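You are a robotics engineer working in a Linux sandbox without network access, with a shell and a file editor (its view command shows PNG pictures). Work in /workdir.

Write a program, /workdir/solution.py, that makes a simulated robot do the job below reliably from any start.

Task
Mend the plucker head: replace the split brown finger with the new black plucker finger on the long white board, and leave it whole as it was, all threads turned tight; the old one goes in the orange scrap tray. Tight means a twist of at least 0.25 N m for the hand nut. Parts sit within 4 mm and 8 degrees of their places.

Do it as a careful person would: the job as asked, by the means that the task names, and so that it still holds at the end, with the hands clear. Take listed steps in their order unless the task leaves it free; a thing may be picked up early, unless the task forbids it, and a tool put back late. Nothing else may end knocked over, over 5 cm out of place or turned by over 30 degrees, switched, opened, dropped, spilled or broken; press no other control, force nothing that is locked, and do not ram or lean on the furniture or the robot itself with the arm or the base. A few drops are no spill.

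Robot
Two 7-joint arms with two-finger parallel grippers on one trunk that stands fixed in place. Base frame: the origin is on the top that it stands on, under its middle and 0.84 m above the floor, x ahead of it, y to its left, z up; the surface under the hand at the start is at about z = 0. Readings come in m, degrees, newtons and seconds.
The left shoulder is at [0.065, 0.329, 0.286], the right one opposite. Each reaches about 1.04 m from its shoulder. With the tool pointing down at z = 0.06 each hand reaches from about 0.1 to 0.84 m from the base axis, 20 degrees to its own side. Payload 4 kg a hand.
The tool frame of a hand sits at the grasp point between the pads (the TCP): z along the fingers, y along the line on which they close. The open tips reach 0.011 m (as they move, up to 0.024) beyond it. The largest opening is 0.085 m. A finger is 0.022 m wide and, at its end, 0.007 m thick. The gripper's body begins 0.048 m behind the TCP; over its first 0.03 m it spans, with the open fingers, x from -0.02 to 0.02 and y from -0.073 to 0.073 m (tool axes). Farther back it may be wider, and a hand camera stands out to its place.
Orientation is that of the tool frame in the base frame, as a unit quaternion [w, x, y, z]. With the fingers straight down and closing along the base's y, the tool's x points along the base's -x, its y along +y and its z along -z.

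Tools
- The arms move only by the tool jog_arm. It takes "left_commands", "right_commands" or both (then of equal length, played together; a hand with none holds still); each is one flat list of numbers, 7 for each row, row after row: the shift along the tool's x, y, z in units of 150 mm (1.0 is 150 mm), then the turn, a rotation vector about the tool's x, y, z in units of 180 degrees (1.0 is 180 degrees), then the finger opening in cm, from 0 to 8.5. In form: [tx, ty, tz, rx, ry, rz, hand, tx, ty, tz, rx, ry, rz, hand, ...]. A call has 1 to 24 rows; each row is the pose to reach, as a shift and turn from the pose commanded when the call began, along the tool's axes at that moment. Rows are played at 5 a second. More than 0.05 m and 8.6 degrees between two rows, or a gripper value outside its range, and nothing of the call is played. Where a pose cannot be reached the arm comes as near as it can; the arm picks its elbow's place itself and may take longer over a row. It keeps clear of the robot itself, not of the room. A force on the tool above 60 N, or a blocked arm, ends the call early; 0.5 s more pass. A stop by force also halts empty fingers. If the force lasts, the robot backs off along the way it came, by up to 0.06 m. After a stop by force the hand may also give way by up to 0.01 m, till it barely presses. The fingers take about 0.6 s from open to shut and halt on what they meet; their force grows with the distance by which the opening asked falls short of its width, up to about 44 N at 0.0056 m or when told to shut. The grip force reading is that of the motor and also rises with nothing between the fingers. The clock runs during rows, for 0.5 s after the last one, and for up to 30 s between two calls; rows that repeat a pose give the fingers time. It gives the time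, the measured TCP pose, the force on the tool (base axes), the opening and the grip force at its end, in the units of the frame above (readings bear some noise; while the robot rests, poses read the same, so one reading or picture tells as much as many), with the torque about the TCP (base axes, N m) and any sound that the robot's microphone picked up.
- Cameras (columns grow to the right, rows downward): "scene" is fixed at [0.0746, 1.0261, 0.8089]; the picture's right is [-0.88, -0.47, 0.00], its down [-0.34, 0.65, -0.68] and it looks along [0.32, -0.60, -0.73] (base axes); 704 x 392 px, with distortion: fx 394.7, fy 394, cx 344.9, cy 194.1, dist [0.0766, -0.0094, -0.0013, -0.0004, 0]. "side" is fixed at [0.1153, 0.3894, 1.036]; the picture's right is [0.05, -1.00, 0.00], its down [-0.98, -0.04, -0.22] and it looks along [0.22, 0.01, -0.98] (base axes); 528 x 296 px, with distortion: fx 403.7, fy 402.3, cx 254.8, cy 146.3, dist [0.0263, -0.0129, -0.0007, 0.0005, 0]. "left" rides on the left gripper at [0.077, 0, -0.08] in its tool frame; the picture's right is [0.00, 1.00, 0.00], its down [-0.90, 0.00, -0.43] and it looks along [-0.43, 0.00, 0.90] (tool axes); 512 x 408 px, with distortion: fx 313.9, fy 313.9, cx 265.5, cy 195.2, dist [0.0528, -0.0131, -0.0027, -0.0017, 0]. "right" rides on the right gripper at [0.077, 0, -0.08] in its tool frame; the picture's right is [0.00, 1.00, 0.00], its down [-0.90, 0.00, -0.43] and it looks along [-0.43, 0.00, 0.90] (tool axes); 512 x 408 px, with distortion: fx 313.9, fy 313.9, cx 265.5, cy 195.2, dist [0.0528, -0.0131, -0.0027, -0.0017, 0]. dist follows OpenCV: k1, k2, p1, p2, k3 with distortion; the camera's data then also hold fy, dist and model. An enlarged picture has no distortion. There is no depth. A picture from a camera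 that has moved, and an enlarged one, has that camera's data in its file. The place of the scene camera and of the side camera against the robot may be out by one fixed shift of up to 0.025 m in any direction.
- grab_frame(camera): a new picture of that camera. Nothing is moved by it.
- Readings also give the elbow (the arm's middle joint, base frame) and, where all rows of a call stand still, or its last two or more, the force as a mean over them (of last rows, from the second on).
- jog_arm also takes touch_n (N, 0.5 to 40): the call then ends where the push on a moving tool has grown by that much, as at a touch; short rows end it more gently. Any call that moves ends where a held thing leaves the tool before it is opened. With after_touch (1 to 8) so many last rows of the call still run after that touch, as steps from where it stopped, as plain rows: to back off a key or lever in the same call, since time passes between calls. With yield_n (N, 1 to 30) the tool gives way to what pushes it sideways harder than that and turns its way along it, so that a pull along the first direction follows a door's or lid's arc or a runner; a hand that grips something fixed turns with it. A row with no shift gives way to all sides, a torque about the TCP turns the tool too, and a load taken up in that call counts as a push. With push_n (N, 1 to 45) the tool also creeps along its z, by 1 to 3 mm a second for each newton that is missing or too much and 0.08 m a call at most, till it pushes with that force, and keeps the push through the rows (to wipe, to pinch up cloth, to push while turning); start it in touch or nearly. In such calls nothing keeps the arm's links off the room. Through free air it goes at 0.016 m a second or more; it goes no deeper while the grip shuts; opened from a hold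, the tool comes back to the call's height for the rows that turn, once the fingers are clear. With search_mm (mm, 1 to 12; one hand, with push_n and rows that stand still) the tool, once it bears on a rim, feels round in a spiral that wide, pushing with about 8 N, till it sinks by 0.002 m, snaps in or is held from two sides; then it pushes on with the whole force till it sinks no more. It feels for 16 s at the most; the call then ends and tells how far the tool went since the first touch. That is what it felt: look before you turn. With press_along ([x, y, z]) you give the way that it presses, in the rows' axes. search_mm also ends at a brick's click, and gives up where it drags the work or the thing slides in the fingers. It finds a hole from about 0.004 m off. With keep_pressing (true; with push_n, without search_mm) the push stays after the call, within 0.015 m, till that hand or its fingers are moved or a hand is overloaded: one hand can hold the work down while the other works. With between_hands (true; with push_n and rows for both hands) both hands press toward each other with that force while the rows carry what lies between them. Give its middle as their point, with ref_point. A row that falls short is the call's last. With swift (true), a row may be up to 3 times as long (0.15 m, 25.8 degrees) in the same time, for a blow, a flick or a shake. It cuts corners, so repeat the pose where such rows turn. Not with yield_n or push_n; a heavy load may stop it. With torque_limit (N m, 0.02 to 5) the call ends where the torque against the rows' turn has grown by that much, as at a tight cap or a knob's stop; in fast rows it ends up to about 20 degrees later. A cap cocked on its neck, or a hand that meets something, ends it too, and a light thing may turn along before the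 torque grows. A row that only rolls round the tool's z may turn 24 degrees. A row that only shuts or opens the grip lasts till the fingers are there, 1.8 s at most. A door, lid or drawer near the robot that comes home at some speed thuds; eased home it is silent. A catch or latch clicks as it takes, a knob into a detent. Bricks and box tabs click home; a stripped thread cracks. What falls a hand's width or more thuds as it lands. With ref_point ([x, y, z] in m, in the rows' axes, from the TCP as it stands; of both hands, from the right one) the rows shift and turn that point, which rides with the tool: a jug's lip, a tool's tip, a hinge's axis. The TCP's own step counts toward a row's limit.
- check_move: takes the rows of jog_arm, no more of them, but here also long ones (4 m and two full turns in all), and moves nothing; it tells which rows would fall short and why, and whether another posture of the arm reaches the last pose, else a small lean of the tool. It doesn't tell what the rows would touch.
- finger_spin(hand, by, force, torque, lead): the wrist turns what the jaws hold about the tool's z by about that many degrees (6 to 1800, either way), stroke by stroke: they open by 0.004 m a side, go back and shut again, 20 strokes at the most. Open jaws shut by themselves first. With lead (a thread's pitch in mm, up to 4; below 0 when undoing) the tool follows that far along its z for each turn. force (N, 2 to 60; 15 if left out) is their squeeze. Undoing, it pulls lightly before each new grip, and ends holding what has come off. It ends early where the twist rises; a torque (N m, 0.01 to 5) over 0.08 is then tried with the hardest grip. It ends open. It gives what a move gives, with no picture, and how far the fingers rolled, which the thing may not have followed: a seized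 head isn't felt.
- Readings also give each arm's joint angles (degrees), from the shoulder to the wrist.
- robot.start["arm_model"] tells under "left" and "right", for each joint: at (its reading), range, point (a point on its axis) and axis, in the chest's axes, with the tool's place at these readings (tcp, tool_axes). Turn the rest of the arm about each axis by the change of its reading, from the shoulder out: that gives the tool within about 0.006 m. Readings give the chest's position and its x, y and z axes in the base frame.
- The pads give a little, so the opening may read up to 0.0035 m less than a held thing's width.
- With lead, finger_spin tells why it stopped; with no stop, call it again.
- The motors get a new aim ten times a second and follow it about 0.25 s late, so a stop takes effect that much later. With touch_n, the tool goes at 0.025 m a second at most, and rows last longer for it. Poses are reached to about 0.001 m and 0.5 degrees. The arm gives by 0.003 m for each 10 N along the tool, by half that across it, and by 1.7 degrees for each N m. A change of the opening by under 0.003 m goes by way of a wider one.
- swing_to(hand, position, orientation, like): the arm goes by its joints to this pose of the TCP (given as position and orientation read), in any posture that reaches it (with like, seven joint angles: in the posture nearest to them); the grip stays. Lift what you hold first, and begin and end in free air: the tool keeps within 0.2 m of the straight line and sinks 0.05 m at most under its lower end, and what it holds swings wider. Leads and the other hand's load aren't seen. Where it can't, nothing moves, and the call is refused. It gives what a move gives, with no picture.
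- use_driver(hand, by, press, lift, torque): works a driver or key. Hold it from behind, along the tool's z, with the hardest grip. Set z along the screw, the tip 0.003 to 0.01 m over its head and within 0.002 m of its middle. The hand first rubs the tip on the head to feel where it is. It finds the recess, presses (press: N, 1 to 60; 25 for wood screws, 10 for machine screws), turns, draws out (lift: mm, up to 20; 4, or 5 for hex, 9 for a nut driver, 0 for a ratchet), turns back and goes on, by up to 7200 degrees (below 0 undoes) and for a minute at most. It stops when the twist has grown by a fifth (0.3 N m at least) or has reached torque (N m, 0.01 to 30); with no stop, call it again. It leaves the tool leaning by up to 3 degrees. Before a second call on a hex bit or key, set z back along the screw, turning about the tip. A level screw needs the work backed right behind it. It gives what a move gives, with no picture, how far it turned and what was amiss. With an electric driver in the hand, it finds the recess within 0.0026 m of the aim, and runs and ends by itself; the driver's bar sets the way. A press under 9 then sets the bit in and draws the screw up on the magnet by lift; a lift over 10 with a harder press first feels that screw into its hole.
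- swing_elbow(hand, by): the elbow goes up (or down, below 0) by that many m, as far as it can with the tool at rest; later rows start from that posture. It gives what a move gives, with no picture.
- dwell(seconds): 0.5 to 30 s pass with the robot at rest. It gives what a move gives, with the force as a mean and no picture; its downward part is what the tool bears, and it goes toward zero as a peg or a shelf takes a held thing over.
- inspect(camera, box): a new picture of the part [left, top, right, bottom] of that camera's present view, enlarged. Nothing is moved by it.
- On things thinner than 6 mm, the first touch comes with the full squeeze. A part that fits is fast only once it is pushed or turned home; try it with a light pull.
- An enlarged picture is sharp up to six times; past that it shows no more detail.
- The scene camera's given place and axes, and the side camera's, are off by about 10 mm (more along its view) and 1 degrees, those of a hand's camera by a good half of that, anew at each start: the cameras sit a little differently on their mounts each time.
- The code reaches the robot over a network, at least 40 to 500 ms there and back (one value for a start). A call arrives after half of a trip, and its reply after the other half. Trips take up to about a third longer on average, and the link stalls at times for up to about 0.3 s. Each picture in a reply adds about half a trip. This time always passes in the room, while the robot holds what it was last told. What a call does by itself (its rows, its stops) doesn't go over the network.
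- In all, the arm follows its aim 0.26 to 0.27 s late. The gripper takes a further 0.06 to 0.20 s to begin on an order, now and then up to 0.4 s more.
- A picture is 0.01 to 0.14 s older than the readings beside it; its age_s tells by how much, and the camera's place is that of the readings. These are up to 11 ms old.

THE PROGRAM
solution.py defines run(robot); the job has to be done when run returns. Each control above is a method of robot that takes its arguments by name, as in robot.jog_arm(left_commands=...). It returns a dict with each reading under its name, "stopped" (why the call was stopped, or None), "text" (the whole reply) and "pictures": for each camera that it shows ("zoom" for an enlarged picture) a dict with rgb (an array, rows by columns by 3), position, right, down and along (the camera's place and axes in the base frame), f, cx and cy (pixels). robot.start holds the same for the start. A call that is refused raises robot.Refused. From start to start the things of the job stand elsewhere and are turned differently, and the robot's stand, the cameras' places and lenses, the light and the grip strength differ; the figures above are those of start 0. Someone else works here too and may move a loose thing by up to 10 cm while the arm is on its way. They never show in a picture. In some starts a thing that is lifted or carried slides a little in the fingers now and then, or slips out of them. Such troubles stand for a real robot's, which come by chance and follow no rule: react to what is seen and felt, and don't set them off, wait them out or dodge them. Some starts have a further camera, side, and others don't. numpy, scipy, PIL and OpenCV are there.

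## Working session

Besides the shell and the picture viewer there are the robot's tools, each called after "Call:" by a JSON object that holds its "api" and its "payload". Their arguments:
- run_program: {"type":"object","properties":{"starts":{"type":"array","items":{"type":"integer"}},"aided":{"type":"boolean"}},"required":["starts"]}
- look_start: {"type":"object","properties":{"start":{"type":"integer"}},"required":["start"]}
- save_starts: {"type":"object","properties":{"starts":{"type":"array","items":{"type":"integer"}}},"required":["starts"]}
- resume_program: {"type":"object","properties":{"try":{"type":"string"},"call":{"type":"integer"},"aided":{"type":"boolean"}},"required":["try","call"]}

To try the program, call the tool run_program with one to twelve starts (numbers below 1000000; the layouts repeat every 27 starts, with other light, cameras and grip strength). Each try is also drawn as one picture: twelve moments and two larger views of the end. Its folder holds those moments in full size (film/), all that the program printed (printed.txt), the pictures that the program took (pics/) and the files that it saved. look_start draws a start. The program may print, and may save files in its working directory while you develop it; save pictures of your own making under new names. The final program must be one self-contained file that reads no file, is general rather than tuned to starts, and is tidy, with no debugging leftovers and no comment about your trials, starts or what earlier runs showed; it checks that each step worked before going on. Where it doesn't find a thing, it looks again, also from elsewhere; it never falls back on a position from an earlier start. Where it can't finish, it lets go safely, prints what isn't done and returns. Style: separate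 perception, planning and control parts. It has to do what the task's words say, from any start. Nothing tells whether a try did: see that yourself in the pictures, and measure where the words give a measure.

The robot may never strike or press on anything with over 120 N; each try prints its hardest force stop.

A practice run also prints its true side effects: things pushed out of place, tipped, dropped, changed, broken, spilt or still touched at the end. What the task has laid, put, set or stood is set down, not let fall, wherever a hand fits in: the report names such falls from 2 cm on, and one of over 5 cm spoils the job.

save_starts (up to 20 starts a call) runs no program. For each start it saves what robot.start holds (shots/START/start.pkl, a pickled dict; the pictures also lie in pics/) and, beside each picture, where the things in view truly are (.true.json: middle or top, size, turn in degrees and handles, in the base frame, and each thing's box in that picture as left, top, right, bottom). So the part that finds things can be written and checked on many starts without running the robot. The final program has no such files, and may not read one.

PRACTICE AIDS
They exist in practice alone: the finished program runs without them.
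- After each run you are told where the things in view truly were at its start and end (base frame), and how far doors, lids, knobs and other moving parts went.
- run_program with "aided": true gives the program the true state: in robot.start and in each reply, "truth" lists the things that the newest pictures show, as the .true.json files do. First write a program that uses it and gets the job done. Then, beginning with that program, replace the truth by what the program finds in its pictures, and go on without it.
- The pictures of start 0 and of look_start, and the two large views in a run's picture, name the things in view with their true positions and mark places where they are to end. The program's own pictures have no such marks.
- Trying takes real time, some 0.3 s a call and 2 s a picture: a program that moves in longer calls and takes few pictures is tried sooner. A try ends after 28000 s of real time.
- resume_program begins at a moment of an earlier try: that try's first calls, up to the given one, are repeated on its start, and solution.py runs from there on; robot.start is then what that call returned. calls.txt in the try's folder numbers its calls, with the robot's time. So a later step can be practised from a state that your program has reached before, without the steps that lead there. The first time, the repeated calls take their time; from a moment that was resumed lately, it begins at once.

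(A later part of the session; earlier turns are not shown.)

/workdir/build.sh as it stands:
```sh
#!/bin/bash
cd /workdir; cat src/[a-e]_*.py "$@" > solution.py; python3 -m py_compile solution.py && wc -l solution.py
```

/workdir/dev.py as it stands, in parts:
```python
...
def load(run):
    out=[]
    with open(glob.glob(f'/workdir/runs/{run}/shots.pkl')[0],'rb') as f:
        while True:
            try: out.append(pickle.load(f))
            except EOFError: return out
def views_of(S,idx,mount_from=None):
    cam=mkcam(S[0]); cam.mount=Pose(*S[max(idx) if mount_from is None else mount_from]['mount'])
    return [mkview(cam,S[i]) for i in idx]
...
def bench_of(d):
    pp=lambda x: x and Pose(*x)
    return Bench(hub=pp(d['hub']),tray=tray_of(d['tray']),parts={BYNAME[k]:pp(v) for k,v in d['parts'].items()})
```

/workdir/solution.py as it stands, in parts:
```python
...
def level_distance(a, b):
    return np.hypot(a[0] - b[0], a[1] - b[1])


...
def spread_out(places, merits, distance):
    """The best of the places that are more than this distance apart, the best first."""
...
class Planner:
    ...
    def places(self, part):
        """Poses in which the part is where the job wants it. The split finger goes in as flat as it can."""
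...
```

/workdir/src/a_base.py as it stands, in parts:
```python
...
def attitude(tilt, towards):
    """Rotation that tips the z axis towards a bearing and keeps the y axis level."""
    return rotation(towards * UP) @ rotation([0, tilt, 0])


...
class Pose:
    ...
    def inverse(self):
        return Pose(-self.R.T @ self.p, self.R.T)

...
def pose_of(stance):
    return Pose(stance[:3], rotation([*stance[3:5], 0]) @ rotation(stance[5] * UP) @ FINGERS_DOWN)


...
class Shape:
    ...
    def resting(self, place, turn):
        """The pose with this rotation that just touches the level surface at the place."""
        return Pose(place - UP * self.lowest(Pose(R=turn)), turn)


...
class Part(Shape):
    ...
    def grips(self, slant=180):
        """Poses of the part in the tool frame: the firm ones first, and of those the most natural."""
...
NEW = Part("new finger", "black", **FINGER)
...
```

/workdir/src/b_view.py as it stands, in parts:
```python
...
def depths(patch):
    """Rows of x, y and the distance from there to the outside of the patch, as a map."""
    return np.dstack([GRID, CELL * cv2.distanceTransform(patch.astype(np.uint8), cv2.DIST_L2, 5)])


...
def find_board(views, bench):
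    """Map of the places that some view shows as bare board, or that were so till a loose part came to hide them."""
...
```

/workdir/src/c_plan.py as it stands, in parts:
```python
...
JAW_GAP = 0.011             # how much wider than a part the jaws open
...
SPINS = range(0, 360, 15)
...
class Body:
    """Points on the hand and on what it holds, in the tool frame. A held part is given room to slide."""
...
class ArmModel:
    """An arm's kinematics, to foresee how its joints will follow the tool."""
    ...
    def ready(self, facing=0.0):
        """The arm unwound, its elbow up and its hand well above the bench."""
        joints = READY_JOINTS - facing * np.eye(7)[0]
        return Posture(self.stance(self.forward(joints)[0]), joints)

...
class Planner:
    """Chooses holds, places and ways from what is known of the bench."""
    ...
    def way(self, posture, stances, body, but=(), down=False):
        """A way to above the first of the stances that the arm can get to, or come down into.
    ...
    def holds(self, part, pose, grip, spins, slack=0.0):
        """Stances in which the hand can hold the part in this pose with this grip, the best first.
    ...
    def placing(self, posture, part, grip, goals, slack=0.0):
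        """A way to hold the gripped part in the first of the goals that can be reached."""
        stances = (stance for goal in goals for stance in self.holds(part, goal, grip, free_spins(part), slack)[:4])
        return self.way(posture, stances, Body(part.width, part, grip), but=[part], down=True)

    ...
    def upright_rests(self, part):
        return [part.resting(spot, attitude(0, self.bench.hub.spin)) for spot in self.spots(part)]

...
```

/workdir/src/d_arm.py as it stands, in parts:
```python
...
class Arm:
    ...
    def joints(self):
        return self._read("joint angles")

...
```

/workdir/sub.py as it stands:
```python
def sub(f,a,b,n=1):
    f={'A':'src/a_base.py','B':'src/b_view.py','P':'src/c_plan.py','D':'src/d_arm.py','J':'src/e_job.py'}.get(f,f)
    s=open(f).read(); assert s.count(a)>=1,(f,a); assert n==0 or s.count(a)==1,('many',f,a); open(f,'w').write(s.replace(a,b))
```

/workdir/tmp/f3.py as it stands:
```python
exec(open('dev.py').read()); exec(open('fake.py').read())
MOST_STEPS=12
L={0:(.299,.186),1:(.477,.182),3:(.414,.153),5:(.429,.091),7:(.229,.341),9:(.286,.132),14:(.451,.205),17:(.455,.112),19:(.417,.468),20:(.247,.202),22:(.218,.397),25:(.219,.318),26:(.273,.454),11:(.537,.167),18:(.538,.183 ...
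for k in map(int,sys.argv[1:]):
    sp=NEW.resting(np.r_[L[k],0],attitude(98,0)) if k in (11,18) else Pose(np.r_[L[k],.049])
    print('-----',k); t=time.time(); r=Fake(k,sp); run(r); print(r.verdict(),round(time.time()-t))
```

```bash
cd /workdir; grep -v LOOK runs/039_start416/log.txt | awk '/move_part new finger aside/{n++} /move_part hand nut/{exit} n>=1' | grep -v 'swing_to\|get_ready' | cut -c1-200 | awk '/> take_stock/{s=1} /move_part/{s=0} !s' | head -90; tail -qn1 tmp/fk/1{0,1,2}?.txt | cut -c1-200
```

```text
 > move_part new finger aside
  = grasping  new finger [<[250.  150.   50.3] t0.0>0 s158>, <[290.  120.   50.3] t0.0>0 s158>, <[330.  100.   50.3] t0.0>0 s158> ..6] 60 -> None (1.4s)
  = grasping  new finger [<[320.  550.   25.8] t98.0>150 s-30>, <[320.  550.   25.8] t98.0>120 s-60>, <[350.  550.   25.8] t98.0>150 s-30> ..30] 180 -> [308.5 223.6  44.3  -8.   -0.2 -88.8] (0.7s)
  > grasp new finger [308.5 223.6  44.3  -8.   -0.2 -88.8]
   #29 jog_arm 1  t 460.3 [310.3 272.5 138.6  -3.7  -7.5 -25.6] w 0.0276 F [-0.2, 0.4, 0.8] J [  8   5  -2 141  -5  26  20] 
   #30 jog_arm 1  t 461.4 [310.  272.6 142.8  -4.   -7.1 -25.5] w 0.0276 F [-0.2, 0.8, 0.8] J [  8   4  -2 140  -6  28  21] 
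   #31 jog_arm 10  t 464.3 [308.7 223.1 143.8  -7.8  -0.4 -89.2] w 0.0276 F [-0.4, -0.8, 0.0] J [  2  10 -14 134  -9  35  81] 
   #32 jog_arm 2  t 465.6 [308.4 223.9 103.6  -8.    0.1 -88.6] w 0.0276 F [0.2, 0.1, 0.1] J [  2  17 -14 137  -9  25  81] 
   #34 jog_arm 15 {'touch_n': 3} t 470.1 [308.3 223.2  44.5  -8.    0.1 -88.6] w 0.0276 F [0.2, -0.1, -0.2] J [  4  28 -14 141  -8  10  81] 
   #35 jog_arm 1  t 471.4 [308.4 223.2  44.7  -8.   -0.  -88.6] w 0.0172 F [-0.6, 0.2, -0.5] J [  4  28 -14 141  -8  10  81] 
  > lift 0.0080
   #36 jog_arm 2 {'touch_n': 10} t 472.7 [308.3 223.5  52.1  -8.   -0.  -88.6] w 0.0172 F [0.1, -0.6, -0.1] J [  4  27 -14 140  -8  11  81] 
   #37 jog_arm 2  t 474.0 [308.3 223.  123.4  -8.   -0.  -88.6] w 0.0172 F [0.9, 0.0, 0.0] J [  1  13 -15 135  -8  30  80] 
   = check_grip new finger <[ 5.6  0.  18.4] t90.0>-180 s-99> v14 -> <[ 5.5 -0.2 18.1] t90.0>-180 s-99> (0.1s)
     TRUE [([0.308, 0.215, 0.103], 98, -24.0)] was <[308.4 214.9 106. ] t98.0>91 s-89> now <[308.7 215.1 106.3] t98.0>91 s-89>
  > set_down [<[320.  550.   25.8] t98.0>150 s-30>, <[320.  550.   25.8] t98.0>120 s-60>, <[350.  550.   25.8] t98.0>150 s-30> ..30]
   > bring [<[320.  550.   25.8] t98.0>150 s-30>, <[320.  550.   25.8] t98.0>120 s-60>, <[350.  550.   25.8] t98.0>150 s-30> ..30]
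    #39 jog_arm 2  t 476.0 [308.  223.4 166.9  -8.   -0.  -88.6] w 0.0172 F [0.5, 0.0, 1.0] J [  0   6 -16 131  -9  41  80] 
    #40 jog_arm 10  t 478.9 [313.6 554.9 167.1  -4.3  -6.9 -29.7] w 0.0172 F [-1.0, 0.4, 0.0] J [-37  14  14 120 -16  46  92] 
    #41 jog_arm 3  t 480.6 [312.6 553.5  84.6  -4.2  -6.8 -29.9] w 0.0172 F [0.4, 0.3, -0.3] J [-42  25   9 127 -24  30 101] 
    = check_grip new finger <[ 5.5 -0.2 18.1] t90.0>-180 s-99> v15 -> <[ 5.3 -0.3 18.7] t90.0>-180 s-99> (0.1s)
      TRUE [([0.32, 0.549, 0.065], 98, 35.0)] was <[319.6 549.7  67.5] t98.0>150 s-30> now <[319.5 549.8  66.8] t98.0>150 s-30>
   #43 jog_arm 17 {'touch_n': 3} t 484.6 [313.3 554.1  44.6  -4.2  -6.8 -29.9] w 0.0172 F [-0.9, 0.7, 0.9] J [-46  31   4 128 -28  22 106] stopped in row 12 (left hand): the force on the tool changed 
   > release
    #44 jog_arm 1  t 486.4 [313.2 552.8  44.8  -4.2  -6.8 -29.9] w 0.0286 F [0.3, 0.1, -0.1] J [-46  31   4 129 -28  21 106] 
    #45 jog_arm 2  t 487.7 [313.1 552.9  83.1  -4.1  -6.9 -29.9] w 0.0286 F [-0.2, 0.3, -0.5] J [-42  25   8 127 -24  29 101] 
 > move_part new finger aside
  = grasping  new finger [<[280.  200.   50.3] t0.0>0 s157>, <[300.  160.   50.3] t0.0>0 s157>, <[250.  170.   50.3] t0.0>0 s157> ..8] 60 -> [300.  560.5  39.3 -25.4 -46.5 -28.7] (1.7s)
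  > grasp new finger [300.  560.5  39.3 -25.4 -46.5 -28.7]
   #73 jog_arm 1  t 540.2 [270.  572.2 134.2   5.   -6.3  39. ] w 0.0287 F [-0.1, 0.4, -0.5] J [-38  13  15 132 -11  28  23] 
   #74 jog_arm 13  t 543.8 [299.3 560.5  79.1 -25.6 -46.7 -28.8] w 0.0287 F [0.3, 0.3, 0.5] J [-118   59  -46  124  -21   32  131] 
   #76 jog_arm 10 {'touch_n': 3} t 547.3 [299.  561.1  39.1 -25.4 -46.6 -28.6] w 0.0287 F [0.7, 0.5, -0.4] J [-117   65  -43  123  -19   27  134] 
   #77 jog_arm 1  t 548.4 [299.4 560.4  39.1 -25.3 -46.5 -28.6] w 0.0287 F [0.3, -0.6, 0.1] J [-117   65  -43  124  -19   27  134] 
   #78 jog_arm 1  t 549.9 [299.4 560.3  39.1 -25.5 -46.6 -28.6] w 0.0158 F [0.0, 0.1, -0.2] J [-117   65  -43  124  -19   27  134] 
  > lift 0.0080
   #79 jog_arm 2 {'touch_n': 10} t 551.2 [299.5 560.4  47.2 -25.3 -46.5 -28.6] w 0.0158 F [0.3, 0.3, -0.3] J [-117   64  -44  124  -20   28  133] 
   #80 jog_arm 1  t 552.3 [299.8 560.5  80.1 -25.4 -46.5 -28.7] w 0.0158 F [0.0, 0.6, -0.9] J [-118   59  -46  124  -21   31  130] 
   = check_grip new finger <[ 4.7  0.  26.5] t135.1>-180 s-180> v27 -> <[ 0.3  0.1 28.8] t135.1>-180 s-180> (0.1s)
     TRUE [([0.32, 0.549, 0.065], 98, 35.0)] was <[320.8 549.   67.9] t97.9>151 s-28> now <[320.1 549.3  63. ] t97.9>151 s-28>
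  > set_down [<[280.  200.   50.3] t0.0>0 s157>, <[300.  160.   50.3] t0.0>0 s157>, <[250.  170.   50.3] t0.0>0 s157> ..8]
   > bring [<[280.  200.   50.3] t0.0>0 s157>, <[300.  160.   50.3] t0.0>0 s157>, <[250.  170.   50.3] t0.0>0 s157> ..8]
     #82 jog_arm 2  t 555.1 [299.3 561.3 139.8 -25.3 -46.5 -28.6] w 0.0158 F [-1.0, -0.6, 0.6] J [-120   49  -49  124  -25   40  128] 
     #83 jog_arm 3  t 556.6 [299.8 561.  220.4 -25.3 -46.5 -28.6] w 0.0158 F [-0.4, 0.2, -0.6] J [-125   37  -55  120  -28   52  122] 
    #91 jog_arm 12  t 577.4 [ 263.9  187.1  111.6   27.4  -35.4 -142.3] w 0.0158 F [0.4, -0.6, -0.2] J [ 82  32  -1 138  52  51  11] 
    = check_grip new finger <[ 0.3  0.1 28.8] t135.1>-180 s-180> v28 -> <[ 0.5  0.2 28.7] t135.1>-180 s-180> (0.1s)
      TRUE [([0.278, 0.198, 0.09], 0, 23.0)] was <[279.7 199.4  90.9] t0.2>22 s38> now <[279.4 199.4  90.9] t0.2>22 s38>
   #93 jog_arm 17 {'touch_n': 3} t 581.4 [ 264.   188.3   70.6   27.4  -35.4 -142.3] w 0.0158 F [-0.3, -1.0, 0.2] J [ 84  41   1 139  58  44   1] stopped in row 13 (left hand): the force on the tool c
   > release
    #94 jog_arm 1  t 582.9 [ 264.   188.4   70.5   27.4  -35.4 -142.3] w 0.0272 F [0.0, 0.0, -0.5] J [ 84  41   1 139  58  44   1] 
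    #95 jog_arm 2  t 584.2 [ 263.9  187.4  127.2   27.2  -35.3 -142.3] w 0.0272 F [0.4, -0.3, -0.3] J [ 81  29  -2 138  50  53  14] 
RESULT 101 7 {'ok': True, 't': 1030, 'calls': 319, 'pics': 133, 'warn': []} 77
RESULT 102 14 {'ok': True, 't': 914, 'calls': 263, 'pics': 112, 'warn': []} 60
RESULT 103 19 {'ok': True, 't': 1062, 'calls': 346, 'pics': 145, 'warn': []} 91
RESULT 104 22 {'ok': True, 't': 1027, 'calls': 325, 'pics': 141, 'warn': []} 99
RESULT 105 7 {'ok': True, 't': 957, 'calls': 292, 'pics': 125, 'warn': []} 94
RESULT 106 19 {'ok': False, 't': 1543, 'calls': 682, 'pics': 271, 'warn': []} 181
RESULT 107 1 {'ok': True, 't': 876, 'calls': 249, 'pics': 107, 'warn': []} 63
RESULT 108 0 {'ok': False, 't': 774, 'calls': 273, 'pics': 138, 'warn': []} 343
RESULT 109 19 {'ok': True, 't': 1040, 'calls': 330, 'pics': 141, 'warn': []} 75
RESULT 110 19 {'ok': True, 't': 959, 'calls': 280, 'pics': 121, 'warn': []} 98
RESULT 111 17 {'ok': True, 't': 1207, 'calls': 401, 'pics': 170, 'warn': []} 95
RESULT 112 3 {'ok': True, 't': 1035, 'calls': 326, 'pics': 140, 'warn': []} 54
RESULT 113 7 {'ok': True, 't': 1046, 'calls': 330, 'pics': 142, 'warn': []} 85
RESULT 114 3 {'ok': True, 't': 1024, 'calls': 327, 'pics': 140, 'warn': []} 63
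RESULT 115 20 {'ok': True, 't': 988, 'calls': 302, 'pics': 129, 'warn': []} 75
RESULT 116 5 {'ok': False, 't': 3379, 'calls': 1429, 'pics': 584, 'warn': []} 813
RESULT 117 1 {'ok': True, 't': 920, 'calls': 272, 'pics': 118, 'warn': []} 51
RESULT 118 9 {'ok': True, 't': 1119, 'calls': 352, 'pics': 142, 'warn': []} 78
RESULT 119 14 {'ok': True, 't': 1117, 'calls': 368, 'pics': 159, 'warn': []} 86
RESULT 120 7 {'ok': False, 't': 988, 'calls': 409, 'pics': 182, 'warn': []} 101
RESULT 121 7 {'ok': True, 't': 994, 'calls': 301, 'pics': 126, 'warn': []} 92
RESULT 122 26 {'ok': True, 't': 943, 'calls': 277, 'pics': 120, 'warn': []} 80
RESULT 123 0 {'ok': False, 't': 1943, 'calls': 742, 'pics': 438, 'warn': []} 286
RESULT 124 11 {'ok': False, 't': 961, 'calls': 367, 'pics': 160, 'warn': []} 183
```

```bash
cd /workdir && cat tmp/f5.py; for k in 106 108 116 120 123 124; do echo "== $k"; uniq -c tmp/fk/$k.txt | cut -c1-150 | awk '!s[$0]++' | head -24; done
```

```text
# random drops in the fake: f5.py seed ...
exec(open('dev.py').read()); exec(open('fake.py').read())
import os,io,contextlib
seed=int(sys.argv[1]); os.makedirs(f'runs/fake_{seed}',exist_ok=True); os.chdir(f'runs/fake_{seed}'); exec(open('/workdir/suffix.py').read()); os.chdir('/workdir')
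L={0:(.299,.186),1:(.477,.182),3:(.414,.153),5:(.429,.091),7:(.229,.341),9:(.286,.132),14:(.451,.205),17:(.455,.112),19:(.417,.468),20:(.247,.202),22:(.218,.397),25:(.219,.318),26:(.273,.454),11:(.537,.167),18:(.538,.183)}
rng=np.random.default_rng(seed); k=rng.choice(list(L)); DEV_SETBACKS=14
sp=NEW.resting(np.r_[L[k],0],attitude(98,0)) if k in (11,18) else Pose(np.r_[L[k],.049])
st=dict(part=None,left=0,n=0,drops=0)
def hook(s):
    if s.held is not st['part']: st.update(part=s.held,n=0,left=rng.uniform(0.02,0.3) if s.held and rng.random()<0.6 and st['drops']<4 else 9)
    if s.held and not (s.held is NUT and s.turns>0) and not s.world.fitted(s.held,above=s.held.entry):
        p=s.tool.p
        if 'p' in st and st['n']: st['left']-=np.linalg.norm(p-st['p'])
        st['p']=p; st['n']+=1
        if st['left']<0: print('   (at',s.world.parts[s.held].p*1000,')'); s.drop(vel=s.vel); st['drops']+=1; return True
r=Fake(k,sp,hook); t=time.time(); run(r); print('RESULT',seed,k,r.verdict(),round(time.time()-t))
== 106
      1 Putting the hand nut aside.
      1    (at [360.  308.8 155.8] )
      1    -- dropped hand nut [366.2 297.4  73.5] 90
      1 Setback: the hand nut slipped out of the jaws.
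      1    (at [319.4 516.4 163.1] )
      1    -- dropped hand nut [313.5 485.1  28.5] 0
      1 Putting the finger plate aside.
      1    (at [325.5 250.  162.4] )
      1    -- dropped finger plate [313.2 227.5  88.3] 40
      1 Setback: the finger plate slipped out of the jaws.
      1    (at [277.4 163.1 136. ] )
      1    -- dropped finger plate [270.7 158.3  40.1] 4
      1 Putting the split finger in its place.
      1    settles from [339.6 770.2  44.6] 55 to [326.8 763.7  28.6] 98
      1 Putting the new finger in its place.
      1 Putting the finger plate in its place.
      1 Setback: the finger plate does not go in.
      1 Not done: the plate is not on; the nut is not tight.
      1 RESULT 106 19 {'ok': False, 't': 1543, 'calls': 682, 'pics': 271, 'warn': []} 181
== 108
      1 Putting the hand nut aside.
      1 Putting the finger plate aside.
      1    (at [348.5 424.3 162.4] )
      1    -- dropped finger plate [352.6 456.8  83.1] 35
      1 Setback: the finger plate slipped out of the jaws.
      1    (at [352.2 456.7 129.4] )
      1    -- dropped finger plate [344.5 456.5  83.1] 35
      1 Putting the split finger in its place.
      1    (at [316.6 466.7 169.8] )
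      1    -- dropped split finger [306.8 513.2  28.6] 98
      1 Setback: the split finger slipped out of the jaws.
      1    (at [303.5 607.8 105.1] )
      1    -- dropped split finger [309.1 671.8  24.6] 98
      1 Setback: there is no way to take hold of the split finger.
      1 Not done: the split finger is not in the tray; the new finger is not fitted; the plate is not on; the nut is not tight.
      1 RESULT 108 0 {'ok': False, 't': 774, 'calls': 273, 'pics': 138, 'warn': []} 343
== 116
      1 Putting the hand nut aside.
      1 Putting the finger plate aside.
      1 Putting the split finger in its place.
      1    settles from [339.8 768.7  44.9] 55 to [325.4 769.4  28.6] 98
      1 Putting the new finger in its place.
      1    (at [358.2 374.6 244.1] )
      1    -- dropped new finger [300.9 371.8  52.1] 89
      1 Setback: the new finger slipped out of the jaws.
      1    (at [116.9  16.2 231.2] )
      1    -- dropped new finger [126.8  35.7  10.6] 98
      1    (at [239.7  57.2  65.8] )
      1    -- dropped new finger [246.3  60.2  24.6] 98
      1    (at [276.4  66.6  65.5] )
      1    -- dropped new finger [289.   74.7  24.6] 98
     38 Putting the new finger in its place.
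      1 Not done: the new finger is not fitted; the plate is not on; the nut is not tight.
      1 RESULT 116 5 {'ok': False, 't': 3379, 'calls': 1429, 'pics': 584, 'warn': []} 813
== 120
      1 Putting the hand nut aside.
      1    (at [338.5 281.1 156.1] )
      1    -- dropped hand nut [335.9 327.3  73.5] 90
      1 Setback: the hand nut slipped out of the jaws.
      2 Putting the hand nut aside.
      1    (at [286.2 531.8 198.5] )
      1    -- dropped hand nut [293.9 487.   30.8] 16
      1    (at [293.5 478.8 153. ] )
      1    -- dropped hand nut [293.1 453.7  30.7] 17
      1 Putting the split finger in its place.
      1    settles from [339.8 768.7  45. ] 55 to [325.4 769.5  28.6] 98
      1 Putting the new finger in its place.
      1 Putting the finger plate in its place.
      1 Setback: the finger plate is stuck.
      1 Not done: the plate is not on; the nut is not tight.
      1 RESULT 120 7 {'ok': False, 't': 988, 'calls': 409, 'pics': 182, 'warn': []} 101
== 123
      1 Putting the hand nut aside.
      1    (at [361.5 281.7 155.9] )
      1    -- dropped hand nut [328.  336.   73.5] 90
      1 Setback: the hand nut slipped out of the jaws.
      1    (at [360.5 371.9 162.4] )
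      1    -- dropped finger plate [351.5 387.4 120.7] 7
      1 Setback: the finger plate slipped out of the jaws.
      1 Putting the finger plate aside.
     10 Setback: the hand nut is not to be found.
      1 Not done: the split finger is not in the tray; the new finger is not fitted; the plate is not on; the nut is not tight.
      1 RESULT 123 0 {'ok': False, 't': 1943, 'calls': 742, 'pics': 438, 'warn': []} 286
== 124
      2 Putting the new finger aside.
      1 Putting the hand nut aside.
      1 Putting the finger plate aside.
      1 Putting the split finger in its place.
      1    settles from [339.8 769.2  44.9] 55 to [325.4 770.2  28.6] 98
      1 Putting the new finger in its place.
      1    (at [302.6 254.7 169.4] )
      1    -- dropped new finger [155.9 357.6  15.6] 82
      1 Setback: the new finger slipped out of the jaws.
      1 Setback: the hand met something on its way down to the new finger.
      1    (at [155.7 357.9 141.2] )
      1    -- dropped new finger [148.5 374.6  10.6] 98
      1 Setback: there is no way to take hold of the new finger.
      1 Not done: the new finger is not fitted; the plate is not on; the nut is not tight.
      1 RESULT 124 11 {'ok': False, 't': 961, 'calls': 367, 'pics': 160, 'warn': []} 183
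```

```bash
cd /workdir && grep -v LOOK runs/fake_116/log.txt | grep 'move_part\|= grasping\|> grasp\|> set_down\|SETBACK' | cut -c1-250 | sed -n 18,60p
```

```text
  SETBACK the new finger slipped out of the jaws
 > move_part new finger in its place
  = grasping  new finger [<[307.1 356.   64.2] t0.0>0 s157>] 35 -> None (0.2s)
  = grasping  new finger [<[310.  120.   49.2] t0.0>0 s157>, <[350.  100.   49.2] t0.0>0 s157>, <[260.  120.   49.2] t0.0>0 s157> ..8] 60 -> [286.1 393.9  65.7 -43.7 -32.9 -71.3] (0.9s)
  > grasp new finger [286.1 393.9  65.7 -43.7 -32.9 -71.3]
  > set_down [<[310.  120.   49.2] t0.0>0 s157>, <[350.  100.   49.2] t0.0>0 s157>, <[260.  120.   49.2] t0.0>0 s157> ..8]
    SETBACK the new finger slipped out of the jaws
   SETBACK the new finger slipped out of the jaws
  SETBACK the new finger slipped out of the jaws
 > move_part new finger in its place
  = grasping  new finger [<[307.1 356.1  64.2] t0.0>0 s157>] 35 -> None (0.1s)
  = grasping  new finger [<[310.  120.   49.2] t0.0>0 s157>, <[350.  100.   49.2] t0.0>0 s157>, <[260.  120.   49.2] t0.0>0 s157> ..8] 60 -> None (0.5s)
  = grasping  new finger [<[380.   90.   24.7] t98.0>180 s-0>, <[410.  100.   24.7] t98.0>-150 s30>, <[420.  130.   24.7] t98.0>-120 s60> ..30] 180 -> [ 130.3   43.4   27.4   -7.3    3.3 -114.3] (0.7s)
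  > grasp new finger [ 130.3   43.4   27.4   -7.3    3.3 -114.3]
  > set_down [<[380.   90.   24.7] t98.0>180 s-0>, <[410.  100.   24.7] t98.0>-150 s30>, <[420.  130.   24.7] t98.0>-120 s60> ..30]
    SETBACK the new finger slipped out of the jaws
   SETBACK the new finger slipped out of the jaws
  SETBACK the new finger slipped out of the jaws
 > move_part new finger in its place
  = grasping  new finger [<[307.1 356.   64.2] t0.0>0 s157>] 35 -> None (0.1s)
  = grasping  new finger [<[310.  120.   49.2] t0.0>0 s157>, <[350.  100.   49.2] t0.0>0 s157>, <[260.  120.   49.2] t0.0>0 s157> ..8] 60 -> None (0.2s)
  = grasping  new finger [<[380.   90.   24.7] t98.0>180 s-0>, <[410.  100.   24.7] t98.0>-150 s30>, <[420.  130.   24.7] t98.0>-120 s60> ..30] 180 -> [241.6  67.3  41.7  -6.6  -4.5 -56. ] (0.3s)
  > grasp new finger [241.6  67.3  41.7  -6.6  -4.5 -56. ]
  > set_down [<[380.   90.   24.7] t98.0>180 s-0>, <[410.  100.   24.7] t98.0>-150 s30>, <[420.  130.   24.7] t98.0>-120 s60> ..30]
    SETBACK the new finger slipped out of the jaws
   SETBACK the new finger slipped out of the jaws
  SETBACK the new finger slipped out of the jaws
 > move_part new finger in its place
  = grasping  new finger [<[307.1 356.   64.2] t0.0>0 s158>] 35 -> None (0.2s)
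  = grasping  new finger [<[310.  120.   49.2] t0.0>0 s158>, <[350.  100.   49.2] t0.0>0 s158>, <[260.  120.   49.2] t0.0>0 s158> ..8] 60 -> None (0.3s)
  = grasping  new finger [<[380.   90.   24.7] t98.0>180 s-0>, <[410.  100.   24.7] t98.0>-150 s30>, <[420.  130.   24.7] t98.0>-120 s60> ..30] 180 -> [280.8  80.4  41.5  -7.4 -10.7 -34.9] (0.3s)
  > grasp new finger [280.8  80.4  41.5  -7.4 -10.7 -34.9]
  > set_down [<[380.   90.   24.7] t98.0>180 s-0>, <[410.  100.   24.7] t98.0>-150 s30>, <[420.  130.   24.7] t98.0>-120 s60> ..30]
 > move_part new finger in its place
  = grasping  new finger [<[307.1 356.   64.2] t0.0>0 s158>] 35 -> None (0.2s)
  = grasping  new finger [<[310.  120.   49.2] t0.0>0 s158>, <[350.  100.   49.2] t0.0>0 s158>, <[260.  120.   49.2] t0.0>0 s158> ..8] 60 -> None (1.1s)
  = grasping  new finger [<[380.   90.   24.7] t98.0>180 s-0>, <[410.  100.   24.7] t98.0>-150 s30>, <[420.  130.   24.7] t98.0>-120 s60> ..30] 180 -> [ 360.2   86.9   41.2   -1.9  -38.  -182.9] (1.0s)
  > grasp new finger [ 360.2   86.9   41.2   -1.9  -38.  -182.9]
  > set_down [<[380.   90.   24.7] t98.0>180 s-0>, <[410.  100.   24.7] t98.0>-150 s30>, <[420.  130.   24.7] t98.0>-120 s60> ..30]
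 > move_part new finger in its place
  = grasping  new finger [<[307.1 356.1  64.2] t0.0>0 s158>] 35 -> None (0.2s)
  = grasping  new finger [<[310.  120.   49.2] t0.0>0 s158>, <[350.  100.   49.2] t0.0>0 s158>, <[260.  120.   49.2] t0.0>0 s158> ..8] 60 -> None (0.9s)
  = grasping  new finger [<[380.   90.   24.7] t98.0>180 s-0>, <[410.  100.   24.7] t98.0>-150 s30>, <[420.  130.   24.7] t98.0>-120 s60> ..30] 180 -> [ 360.3   87.1   41.2   -1.9  -38.  -182.9] (0.9s)
```

```bash
cd /workdir && sed -n 1,60p dev.py; grep -v LOOK runs/fake_116/log.txt | grep -B14 -m3 '360.3   87.1' | grep -v jog_arm | cut -c1-200 | tail -14
```

```text
import pickle,glob,sys,time,os
for f in sorted(glob.glob(os.environ.get('SRC','/workdir/src')+'/[a-e]_*.py')): exec(compile(open(f).read(),f,'exec'))
np.set_printoptions(suppress=True,precision=2,linewidth=200)
def mkcam(d):
    return Camera(d['pic'],Pose(d['p'],d['R']))
def mkview(cam,d):
    return View(cam,d['pic']['rgb'],Pose(d['p'],d['R']),d.get('w',0.085))
def draw(v,items,scale=1):
    im=np.clip(v.image*200,0,255).astype(np.uint8); im=cv2.resize(im,None,fx=scale,fy=scale,interpolation=cv2.INTER_CUBIC)
    for pieces,col in items:
        for pc in pieces: cv2.polylines(im,[np.round(((v.outline(pc)+0.5)*scale-0.5)*8).astype(np.int32)],True,col,1,cv2.LINE_AA,3)
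    return im
def pcs(shape,pose): return [pose.apply(p) for p in list(shape.pieces)+list(shape.holes)]
def classimg(v):
    im=np.full((*v.camera.size,3),170,np.uint8)
    for k,c in dict(bare=(255,255,255),finger=(0,150,0),black=(0,0,0),blue=(0,0,255),red=(255,0,0),brown=(120,80,0),orange=(255,160,0)).items(): im[v.classes[k]]=c
    im[v.classes['brown']&v.classes['black']]=(200,0,200)
    im[~v.open]=im[~v.open]//2+np.array([0,100,100],np.uint8)
    return im
def sheet(ims,c,name='tmp/a.png'):
    ims=[cv2.resize(i,ims[0].shape[1::-1]) for i in ims]
    while len(ims)%c: ims.append(ims[0]*0)
    cv2.imwrite(name,np.vstack([np.hstack(ims[i:i+c]) for i in range(0,len(ims),c)])[:,:,::-1])
NAMES={'split brown finger':OLD,'black plucker finger':NEW,'hand nut':NUT,'finger plate':PLATE,'plucker hub':HUB}
def truth_of(tr,part):
    c=[t for t in tr if NAMES.get(t['name']) is part]
    if part is NEW:
        hub=np.array([0.37,0.33]); ring=[hub+0.068*heading(22.5+45*k)[:2] for k in range(8) if k!=3]
        c=[t for t in c if min(np.hypot(*(np.array(t['centre'][:2])-r)) for r in ring)>0.012]
    return c[0] if c else None
BYNAME={p.name:p for p in (OLD,NEW,NUT,PLATE)}
def load(run):
    out=[]
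    with open(glob.glob(f'/workdir/runs/{run}/shots.pkl')[0],'rb') as f:
        while True:
            try: out.append(pickle.load(f))
            except EOFError: return out
def views_of(S,idx,mount_from=None):
    cam=mkcam(S[0]); cam.mount=Pose(*S[max(idx) if mount_from is None else mount_from]['mount'])
    return [mkview(cam,S[i]) for i in idx]
def tray_of(t):
    if t is None: return None
    if not isinstance(t,tuple): return Tray(t)
    patch=(np.abs(Pose(*t).inverse().apply(np.dstack([GRID,GRID[...,0]*0]))[...,:2])<[.085,.065]).all(-1); return Tray(depths(patch)[patch])
def bench_of(d):
    pp=lambda x: x and Pose(*x)
    return Bench(hub=pp(d['hub']),tray=tray_of(d['tray']),parts={BYNAME[k]:pp(v) for k,v in d['parts'].items()})
   = odd_sockets [v120, v121] <[369.9 330.   14.2] t0.0>0 s158> False -> [0] (0.0s)
  > locate new finger [v116, v117, v118 ..4]
   = find_part new finger [v122, v123] <[379.9  90.   24.2] t98.0>-180 s-0> 0.6200 -> [<[379.8  86.2  24.5] t98.0>177 s-3>] (0.1s)
     TRUE [] match [np.float64(0.9)]
 > locate new finger
  = find_part new finger [v124, v125] <[379.8  86.2  24.5] t98.0>177 s-3> 0.6200 -> [<[379.8  86.1  24.7] t98.0>177 s-3>] (0.1s)
    TRUE [] match [np.float64(0.91)]
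 > move_part new finger in its place
  = grasping  new finger [<[307.1 356.1  64.2] t0.0>0 s158>] 35 -> None (0.2s)
  = grasping  new finger [<[310.  120.   49.2] t0.0>0 s158>, <[350.  100.   49.2] t0.0>0 s158>, <[260.  120.   49.2] t0.0>0 s158> ..8] 60 -> None (0.9s)
  = grasping  new finger [<[380.   90.   24.7] t98.0>180 s-0>, <[410.  100.   24.7] t98.0>-150 s30>, <[420.  130.   24.7] t98.0>-120 s60> ..30] 180 -> [ 360.3   87.1   41.2   -1.9  -38.  -182.9] (0.9s
  > grasp new finger [ 360.3   87.1   41.2   -1.9  -38.  -182.9]
```

```bash
cd /workdir && cat > tmp/q.py <<'E'
exec(open('dev.py').read())
S=load('fake_116'); b=bench_of(S[125]); b.parts[NEW]=NEW.resting(np.array([.3798,.0861,b.level]),attitude(98,177))
vs=views_of(S,[116,117,118,119]); b.board=find_board(vs,b); b.room=depths(b.board)[::4,::4].reshape(-1,3)
m=ArmModel(pickle.load(open('shots/0/start.pkl','rb')),'left'); P=Planner(m,b)
for pose in (NEW.resting(np.array([.38,.09,b.level]),attitude(98,180)), b.parts[NEW]):
  print('pose',pose.p)
  for g in NEW.grips(60):
    st=P.holds(NEW,pose,g,SPINS)
    if st:
        w=P.way(m.ready(),st,Body(NEW.width+JAW_GAP),down=True); w2=P.way(m.ready(),st,Body(NEW.width+JAW_GAP),but=[NEW],down=True)
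        goals=P.upright_rests(NEW)
        print(g.p*1000,round(g.tilt),len(st),st[0][3:],'way',w and w.end.joints.round(),w2 is not None,'holds',[len(P.holds(NEW,x,g,SPINS)) for x in goals],'place',w and P.placing(w.end,NEW,pose_of(w.end.stance).inverse()@pose,goals) is not None)
E
python3 tmp/q.py | cut -c1-200 | awk '/pose/{n=0} n++<14'
```

```text
Traceback (most recent call last):
  File "/workdir/tmp/q.py", line 3, in <module>
    vs=views_of(S,[116,117,118,119]); b.board=find_board(vs,b); b.room=depths(b.board)[::4,::4].reshape(-1,3)
  File "<string>", line 39, in views_of
  File "<string>", line 5, in mkcam
  File "/workdir/src/b_view.py", line 53, in __init__
    self.K = np.array([[picture["f"], 0, picture["cx"]],
                        ~~~~~~~^^^^^
KeyError: 'f'
```

```bash
cd /workdir && sed -i "s/^vs=views_of.*/b.board=(GRID[...,0]>.19)\&(GRID[...,0]<.47)\&(GRID[...,1]>.04)\&(GRID[...,1]<.66)\&(np.linalg.norm(GRID-[.37,.33],axis=-1)>.11); b.room=depths(b.board)[::4,::4].reshape(-1,3)/" tmp/q.py && python3 tmp/q.py | cut -c1-200 | awk '/pose/{n=0} n++<14'
```

```text
pose [0.38 0.09 0.02]
[ 4.91  0.   25.44] 125 1 [  0. -43.   0.] way [ -75.  -61. -123.  141.   17.  -22.  -91.] True holds [5, 5, 6, 7, 6, 8, 8, 7] place True
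[ 4.91  0.   28.44] 125 1 [  0. -43.  -0.] way [ -75.  -61. -123.  142.   16.  -21.  -90.] True holds [5, 5, 6, 8, 6, 9, 8, 8] place True
[-4.91  0.   25.44] 125 1 [   0.  -43. -180.] way [ 49.  51. -29. 142. 111.  67.  -1.] True holds [5, 6, 7, 8, 7, 8, 7, 8] place True
[-4.91  0.   28.44] 125 1 [   0.  -43. -180.] way None False holds [6, 6, 7, 8, 7, 8, 7, 8] place None
[ 5.2  0.  25. ] 120 1 [  0. -38.  -0.] way [  33.   54.  -45.  140.  108.   72. -168.] True holds [0, 0, 0, 0, 0, 0, 0, 0] place False
[ 5.2  0.  28. ] 120 1 [  0. -38.  -0.] way [  33.   53.  -46.  140.  107.   72. -168.] True holds [0, 0, 0, 0, 0, 0, 0, 0] place False
[-5.2  0.  25. ] 120 1 [   0.  -38. -180.] way [ 47.  45. -24. 140. 111.  55.   5.] True holds [0, 0, 0, 0, 0, 0, 0, 0] place False
[-5.2  0.  28. ] 120 1 [   0.  -38. -180.] way [ 48.  45. -24. 141. 110.  55.   5.] True holds [0, 0, 0, 0, 0, 0, 0, 0] place False
[15.59  0.   34.  ] 120 1 [  0. -38.   0.] way [ -78.  -55. -125.  141.   23.  -18.  -92.] True holds [0, 0, 0, 0, 0, 0, 0, 0] place False
[-15.59   0.    34.  ] 120 1 [   0.  -38. -180.] way [ 49.  46. -25. 141. 109.  56.   3.] True holds [0, 0, 0, 0, 0, 0, 0, 0] place False
pose [0.38 0.09 0.02]
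[ 5.2  0.  25. ] 120 1 [ -1.99 -37.95  -3.  ] way [  32.   54.  -46.  141.  110.   72. -167.] True holds [0, 0, 0, 0, 0, 0, 0, 0] place False
[ 5.2  0.  28. ] 120 1 [ -1.99 -37.95  -3.  ] way [  32.   54.  -46.  141.  110.   72. -167.] True holds [0, 0, 0, 0, 0, 0, 0, 0] place False
[-5.2  0.  25. ] 120 1 [  -1.99  -37.95 -183.  ] way [ 47.  45. -24. 142. 115.  55.   5.] True holds [0, 0, 0, 0, 0, 0, 0, 0] place False
[-5.2  0.  28. ] 120 1 [  -1.99  -37.95 -183.  ] way [ 47.  45. -24. 142. 114.  55.   5.] True holds [0, 0, 0, 0, 0, 0, 0, 0] place False
```

```bash
cd /workdir && for k in 106 120; do grep -v LOOK runs/fake_$k/log.txt | awk '/move_part finger plate in its/{n++} n==2||n==3' | grep 'move_part\|= grasping\|> grasp\|> set_down\|SETBACK\|touch_n\|find_part finger plate\|find_part hand nut\|check_grip\|find_hub' | cut -c1-210 | head -22; echo; done
```

```text
 > move_part finger plate in its place
  = grasping  finger plate [<[370.  330.   69.2] t0.0>0 s158>] 35 -> [270.  149.6  56.2   0.   -0.  -37.6] (0.4s)
  > grasp finger plate [270.  149.6  56.2   0.   -0.  -37.6]
   #343 jog_arm 11 {'touch_n': 3} t 694.7000000000127 [270.1 149.6  56.2   0.    0.  -37.6] w 0.045 F [0, 0, 0] J [ 31  26 -12 136  17  19 -21] 
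   #345 jog_arm 3 {'touch_n': 10} t 696.9000000000129 [270.1 149.6  64.2   0.    0.  -37.6] w 0.034 F [0, 0, 0] J [ 30  25 -13 136  16  20 -20] 
   = check_grip finger plate <[-0.  0. 17.] t180.0>151 s165> v102 -> <[-0.1 -0.7 12.6] t180.0>151 s165> (0.2s)
    = check_grip finger plate <[-0.1 -0.7 12.6] t180.0>151 s165> v103 -> <[-0.3 -1.3 12.8] t180.0>151 s165> (0.2s)
   #351 jog_arm 8 {'touch_n': 4} t 703.9000000000138 [369.6 329.4 145.   -0.    0.  -37.5] w 0.034 F [0, 0, 0] J [ -7  15  -8 125   3  41  34] 
   #352 jog_arm 18 {'touch_n': 4} t 706.4000000000143 [369.6 329.4 112.3  -0.    0.  -37.5] w 0.034 F [0, 0, 0] J [ -6  19  -7 127   4  34  33] the force on the tool changed by as much as was asked
    #354 jog_arm 8 {'touch_n': 10} t 709.8000000000148 [369.6 329.4 143.9  -0.    0.  -37.5] w 0.034 F [0, 0, 0] J [ -6  15  -8 125   3  40  34] 
    = check_grip finger plate <[-0.3 -1.3 12.8] t180.0>151 s165> v104 -> <[-0.3 -1.6 13.1] t180.0>151 s165> (0.2s)
    = check_grip finger plate <[-0.3 -1.6 13.1] t180.0>151 s165> v105 -> <[-0.3 -1.6 13.2] t180.0>151 s165> (0.2s)
   #359 jog_arm 7 {'touch_n': 4} t 714.3000000000153 [369.3 328.7 145.3  -0.    0.  -37.5] w 0.034 F [0, 0, 0] J [ -6  15  -8 125   3  41  34] 
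   #360 jog_arm 18 {'touch_n': 4} t 716.4000000000157 [369.3 328.7 118.3  -0.    0.  -37.5] w 0.034 F [0, 0, 0] J [ -6  18  -7 127   4  35  33] the force on the tool changed by as much as was asked
    #362 jog_arm 7 {'touch_n': 10} t 719.6000000000162 [369.3 328.7 144.4  -0.    0.  -37.5] w 0.034 F [0, 0, 0] J [ -6  15  -8 125   3  41  34] 
    = check_grip finger plate <[-0.3 -1.6 13.2] t180.0>151 s165> v106 -> <[-0.3 -1.7 13.3] t180.0>151 s165> (0.2s)
    = check_grip finger plate <[-0.3 -1.7 13.3] t180.0>151 s165> v107 -> <[-0.3 -1.7 13.2] t180.0>151 s165> (0.1s)
   #366 jog_arm 7 {'touch_n': 4} t 723.2000000000165 [369.3 328.7 145.4  -0.    0.  -37.5] w 0.034 F [0, 0, 0] J [ -6  15  -8 125   3  41  34] 
   #367 jog_arm 18 {'touch_n': 4} t 725.3000000000169 [369.3 328.7 118.4  -0.    0.  -37.5] w 0.034 F [0, 0, 0] J [ -6  18  -7 127   4  35  33] the force on the tool changed by as much as was asked
    #369 jog_arm 7 {'touch_n': 10} t 728.5000000000174 [369.3 328.7 144.4  -0.    0.  -37.5] w 0.034 F [0, 0, 0] J [ -6  15  -8 125   3  41  34] 
    = check_grip finger plate <[-0.3 -1.7 13.2] t180.0>151 s165> v108 -> <[-0.3 -1.7 13.3] t180.0>151 s165> (0.2s)
   SETBACK the finger plate does not go in

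 > move_part finger plate in its place
  = grasping  finger plate [<[370.  330.   69.2] t0.0>0 s157>] 35 -> [319.8 549.9  51.    0.   -0.   37.5] (0.3s)
  > grasp finger plate [319.8 549.9  51.    0.   -0.   37.5]
   #304 jog_arm 11 {'touch_n': 3} t 609.7000000000033 [319.8 550.   51.   -0.    0.   37.5] w 0.045 F [0, 0, 0] J [-31  31  13 126 -16  25  19] 
   #306 jog_arm 2 {'touch_n': 10} t 611.5000000000035 [319.8 550.   51.6  -0.    0.   37.5] w 0.034 F [0, 0, 0] J [-31  31  13 126 -16  25  19] the force on the tool changed by as much as was asked
   SETBACK the finger plate is stuck
  SETBACK the finger plate is stuck
   = find_part finger plate [v98, v99] <[319.8 549.9  34. ] t0.0>0 s157> 0.6200 -> [<[319.9 550.   34. ] t0.0>0 s157>] (0.6s)
   = find_hub [v100, v101] <[370.  330.   14.2] t0.0>0 s157> False -> <[370.  330.   14.2] t0.0>0 s158> (0.2s)
  = find_part finger plate [v102, v103] <[319.9 550.   34. ] t0.0>0 s157> 0.6200 -> [<[319.8 550.   34. ] t0.0>0 s157>] (0.5s)
 > move_part finger plate in its place
  = grasping  finger plate [<[370.  330.   69.2] t0.0>0 s158>] 35 -> [319.8 550.   51.    0.   -0.   37.5] (0.3s)
  > grasp finger plate [319.8 550.   51.    0.   -0.   37.5]
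   #339 jog_arm 11 {'touch_n': 3} t 655.7000000000074 [319.9 550.   51.   -0.    0.   37.5] w 0.045 F [0, 0, 0] J [-31  31  13 126 -16  25  19] 
   #341 jog_arm 2 {'touch_n': 10} t 657.5000000000076 [319.9 550.   51.6  -0.    0.   37.5] w 0.034 F [0, 0, 0] J [-31  31  13 126 -16  25  19] the force on the tool changed by as much as was asked
   SETBACK the finger plate is stuck
  SETBACK the finger plate is stuck
   = find_part finger plate [v109, v110] <[319.8 550.   34. ] t0.0>0 s157> 0.6200 -> [<[319.9 550.1  34. ] t0.0>0 s157>] (0.7s)
   = find_hub [v111, v112] <[370.  330.   14.2] t0.0>0 s158> False -> <[369.9 330.   14.2] t0.0>0 s157> (0.2s)
  = find_part finger plate [v113, v114] <[319.9 550.1  34. ] t0.0>0 s157> 0.6200 -> [<[319.9 550.   34. ] t0.0>0 s157>] (0.4s)
```

```bash
cd /workdir && python3 - <<'E'
from sub import sub
sub('P', '''        self.missed = []    # tool poses at which a grasp has failed
''', '''        self.missed = []    # tool poses at which a grasp has failed
        self.vacated = []   # poses that parts were taken from, and are not to be laid back in
''')
sub('P', '''                 for spot in spread_out(places[room > 0.022], room[room > 0.022], 0.028)]
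''', '''                 for spot in spread_out(places[room > 0.022], room[room > 0.022], 0.028)]
        poses = [pose for pose in poses if not any(
            level_distance(pose.p, other.p) < 0.04 and pose.axis @ other.axis > 0.8 for other in self.vacated)]
''')
sub('J', '''        choices = [(planner.places,''', '''        planner.vacated.append(bench.parts[part])
        choices = [(planner.places,''')
E
(timeout 500 python3 tmp/f5.py 116 2>&1 | uniq -c | tail -14 | cut -c1-150) & timeout 500 python3 tmp/f3.py 11 18 2>&1 | grep -v settles | cut -c1-150; wait; ./build.sh; awk 'length>120{print FILENAME": "FNR}' solution.py
```

```text
----- 11
Putting the new finger aside.
Putting the new finger aside.
Putting the hand nut aside.
Putting the finger plate aside.
Putting the split finger in its place.
Putting the new finger in its place.
Putting the finger plate in its place.
Putting the hand nut in its place.
The plucker head is mended.
{'ok': True, 't': 902, 'calls': 260, 'pics': 103, 'warn': []} 69
----- 18
Putting the new finger aside.
Putting the new finger aside.
Putting the hand nut aside.
Putting the finger plate aside.
Putting the split finger in its place.
Putting the new finger in its place.
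Putting the finger plate in its place.
Putting the hand nut in its place.
The plucker head is mended.
{'ok': True, 't': 906, 'calls': 261, 'pics': 103, 'warn': []} 70
      1 Setback: the new finger slipped out of the jaws.
      1 Putting the new finger in its place.
      1    (at [239.7  57.2  65.8] )
      1    -- dropped new finger [246.3  60.2  24.6] 98
      1 Setback: the new finger slipped out of the jaws.
      1 Putting the new finger in its place.
      1    (at [276.4  66.6  65.5] )
      1    -- dropped new finger [289.   74.7  24.6] 98
      1 Setback: the new finger slipped out of the jaws.
      4 Putting the new finger in its place.
      1 Putting the finger plate in its place.
      1 Putting the hand nut in its place.
      1 The plucker head is mended.
      1 RESULT 116 5 {'ok': True, 't': 1209, 'calls': 403, 'pics': 170, 'warn': []} 160
1680 solution.py
```

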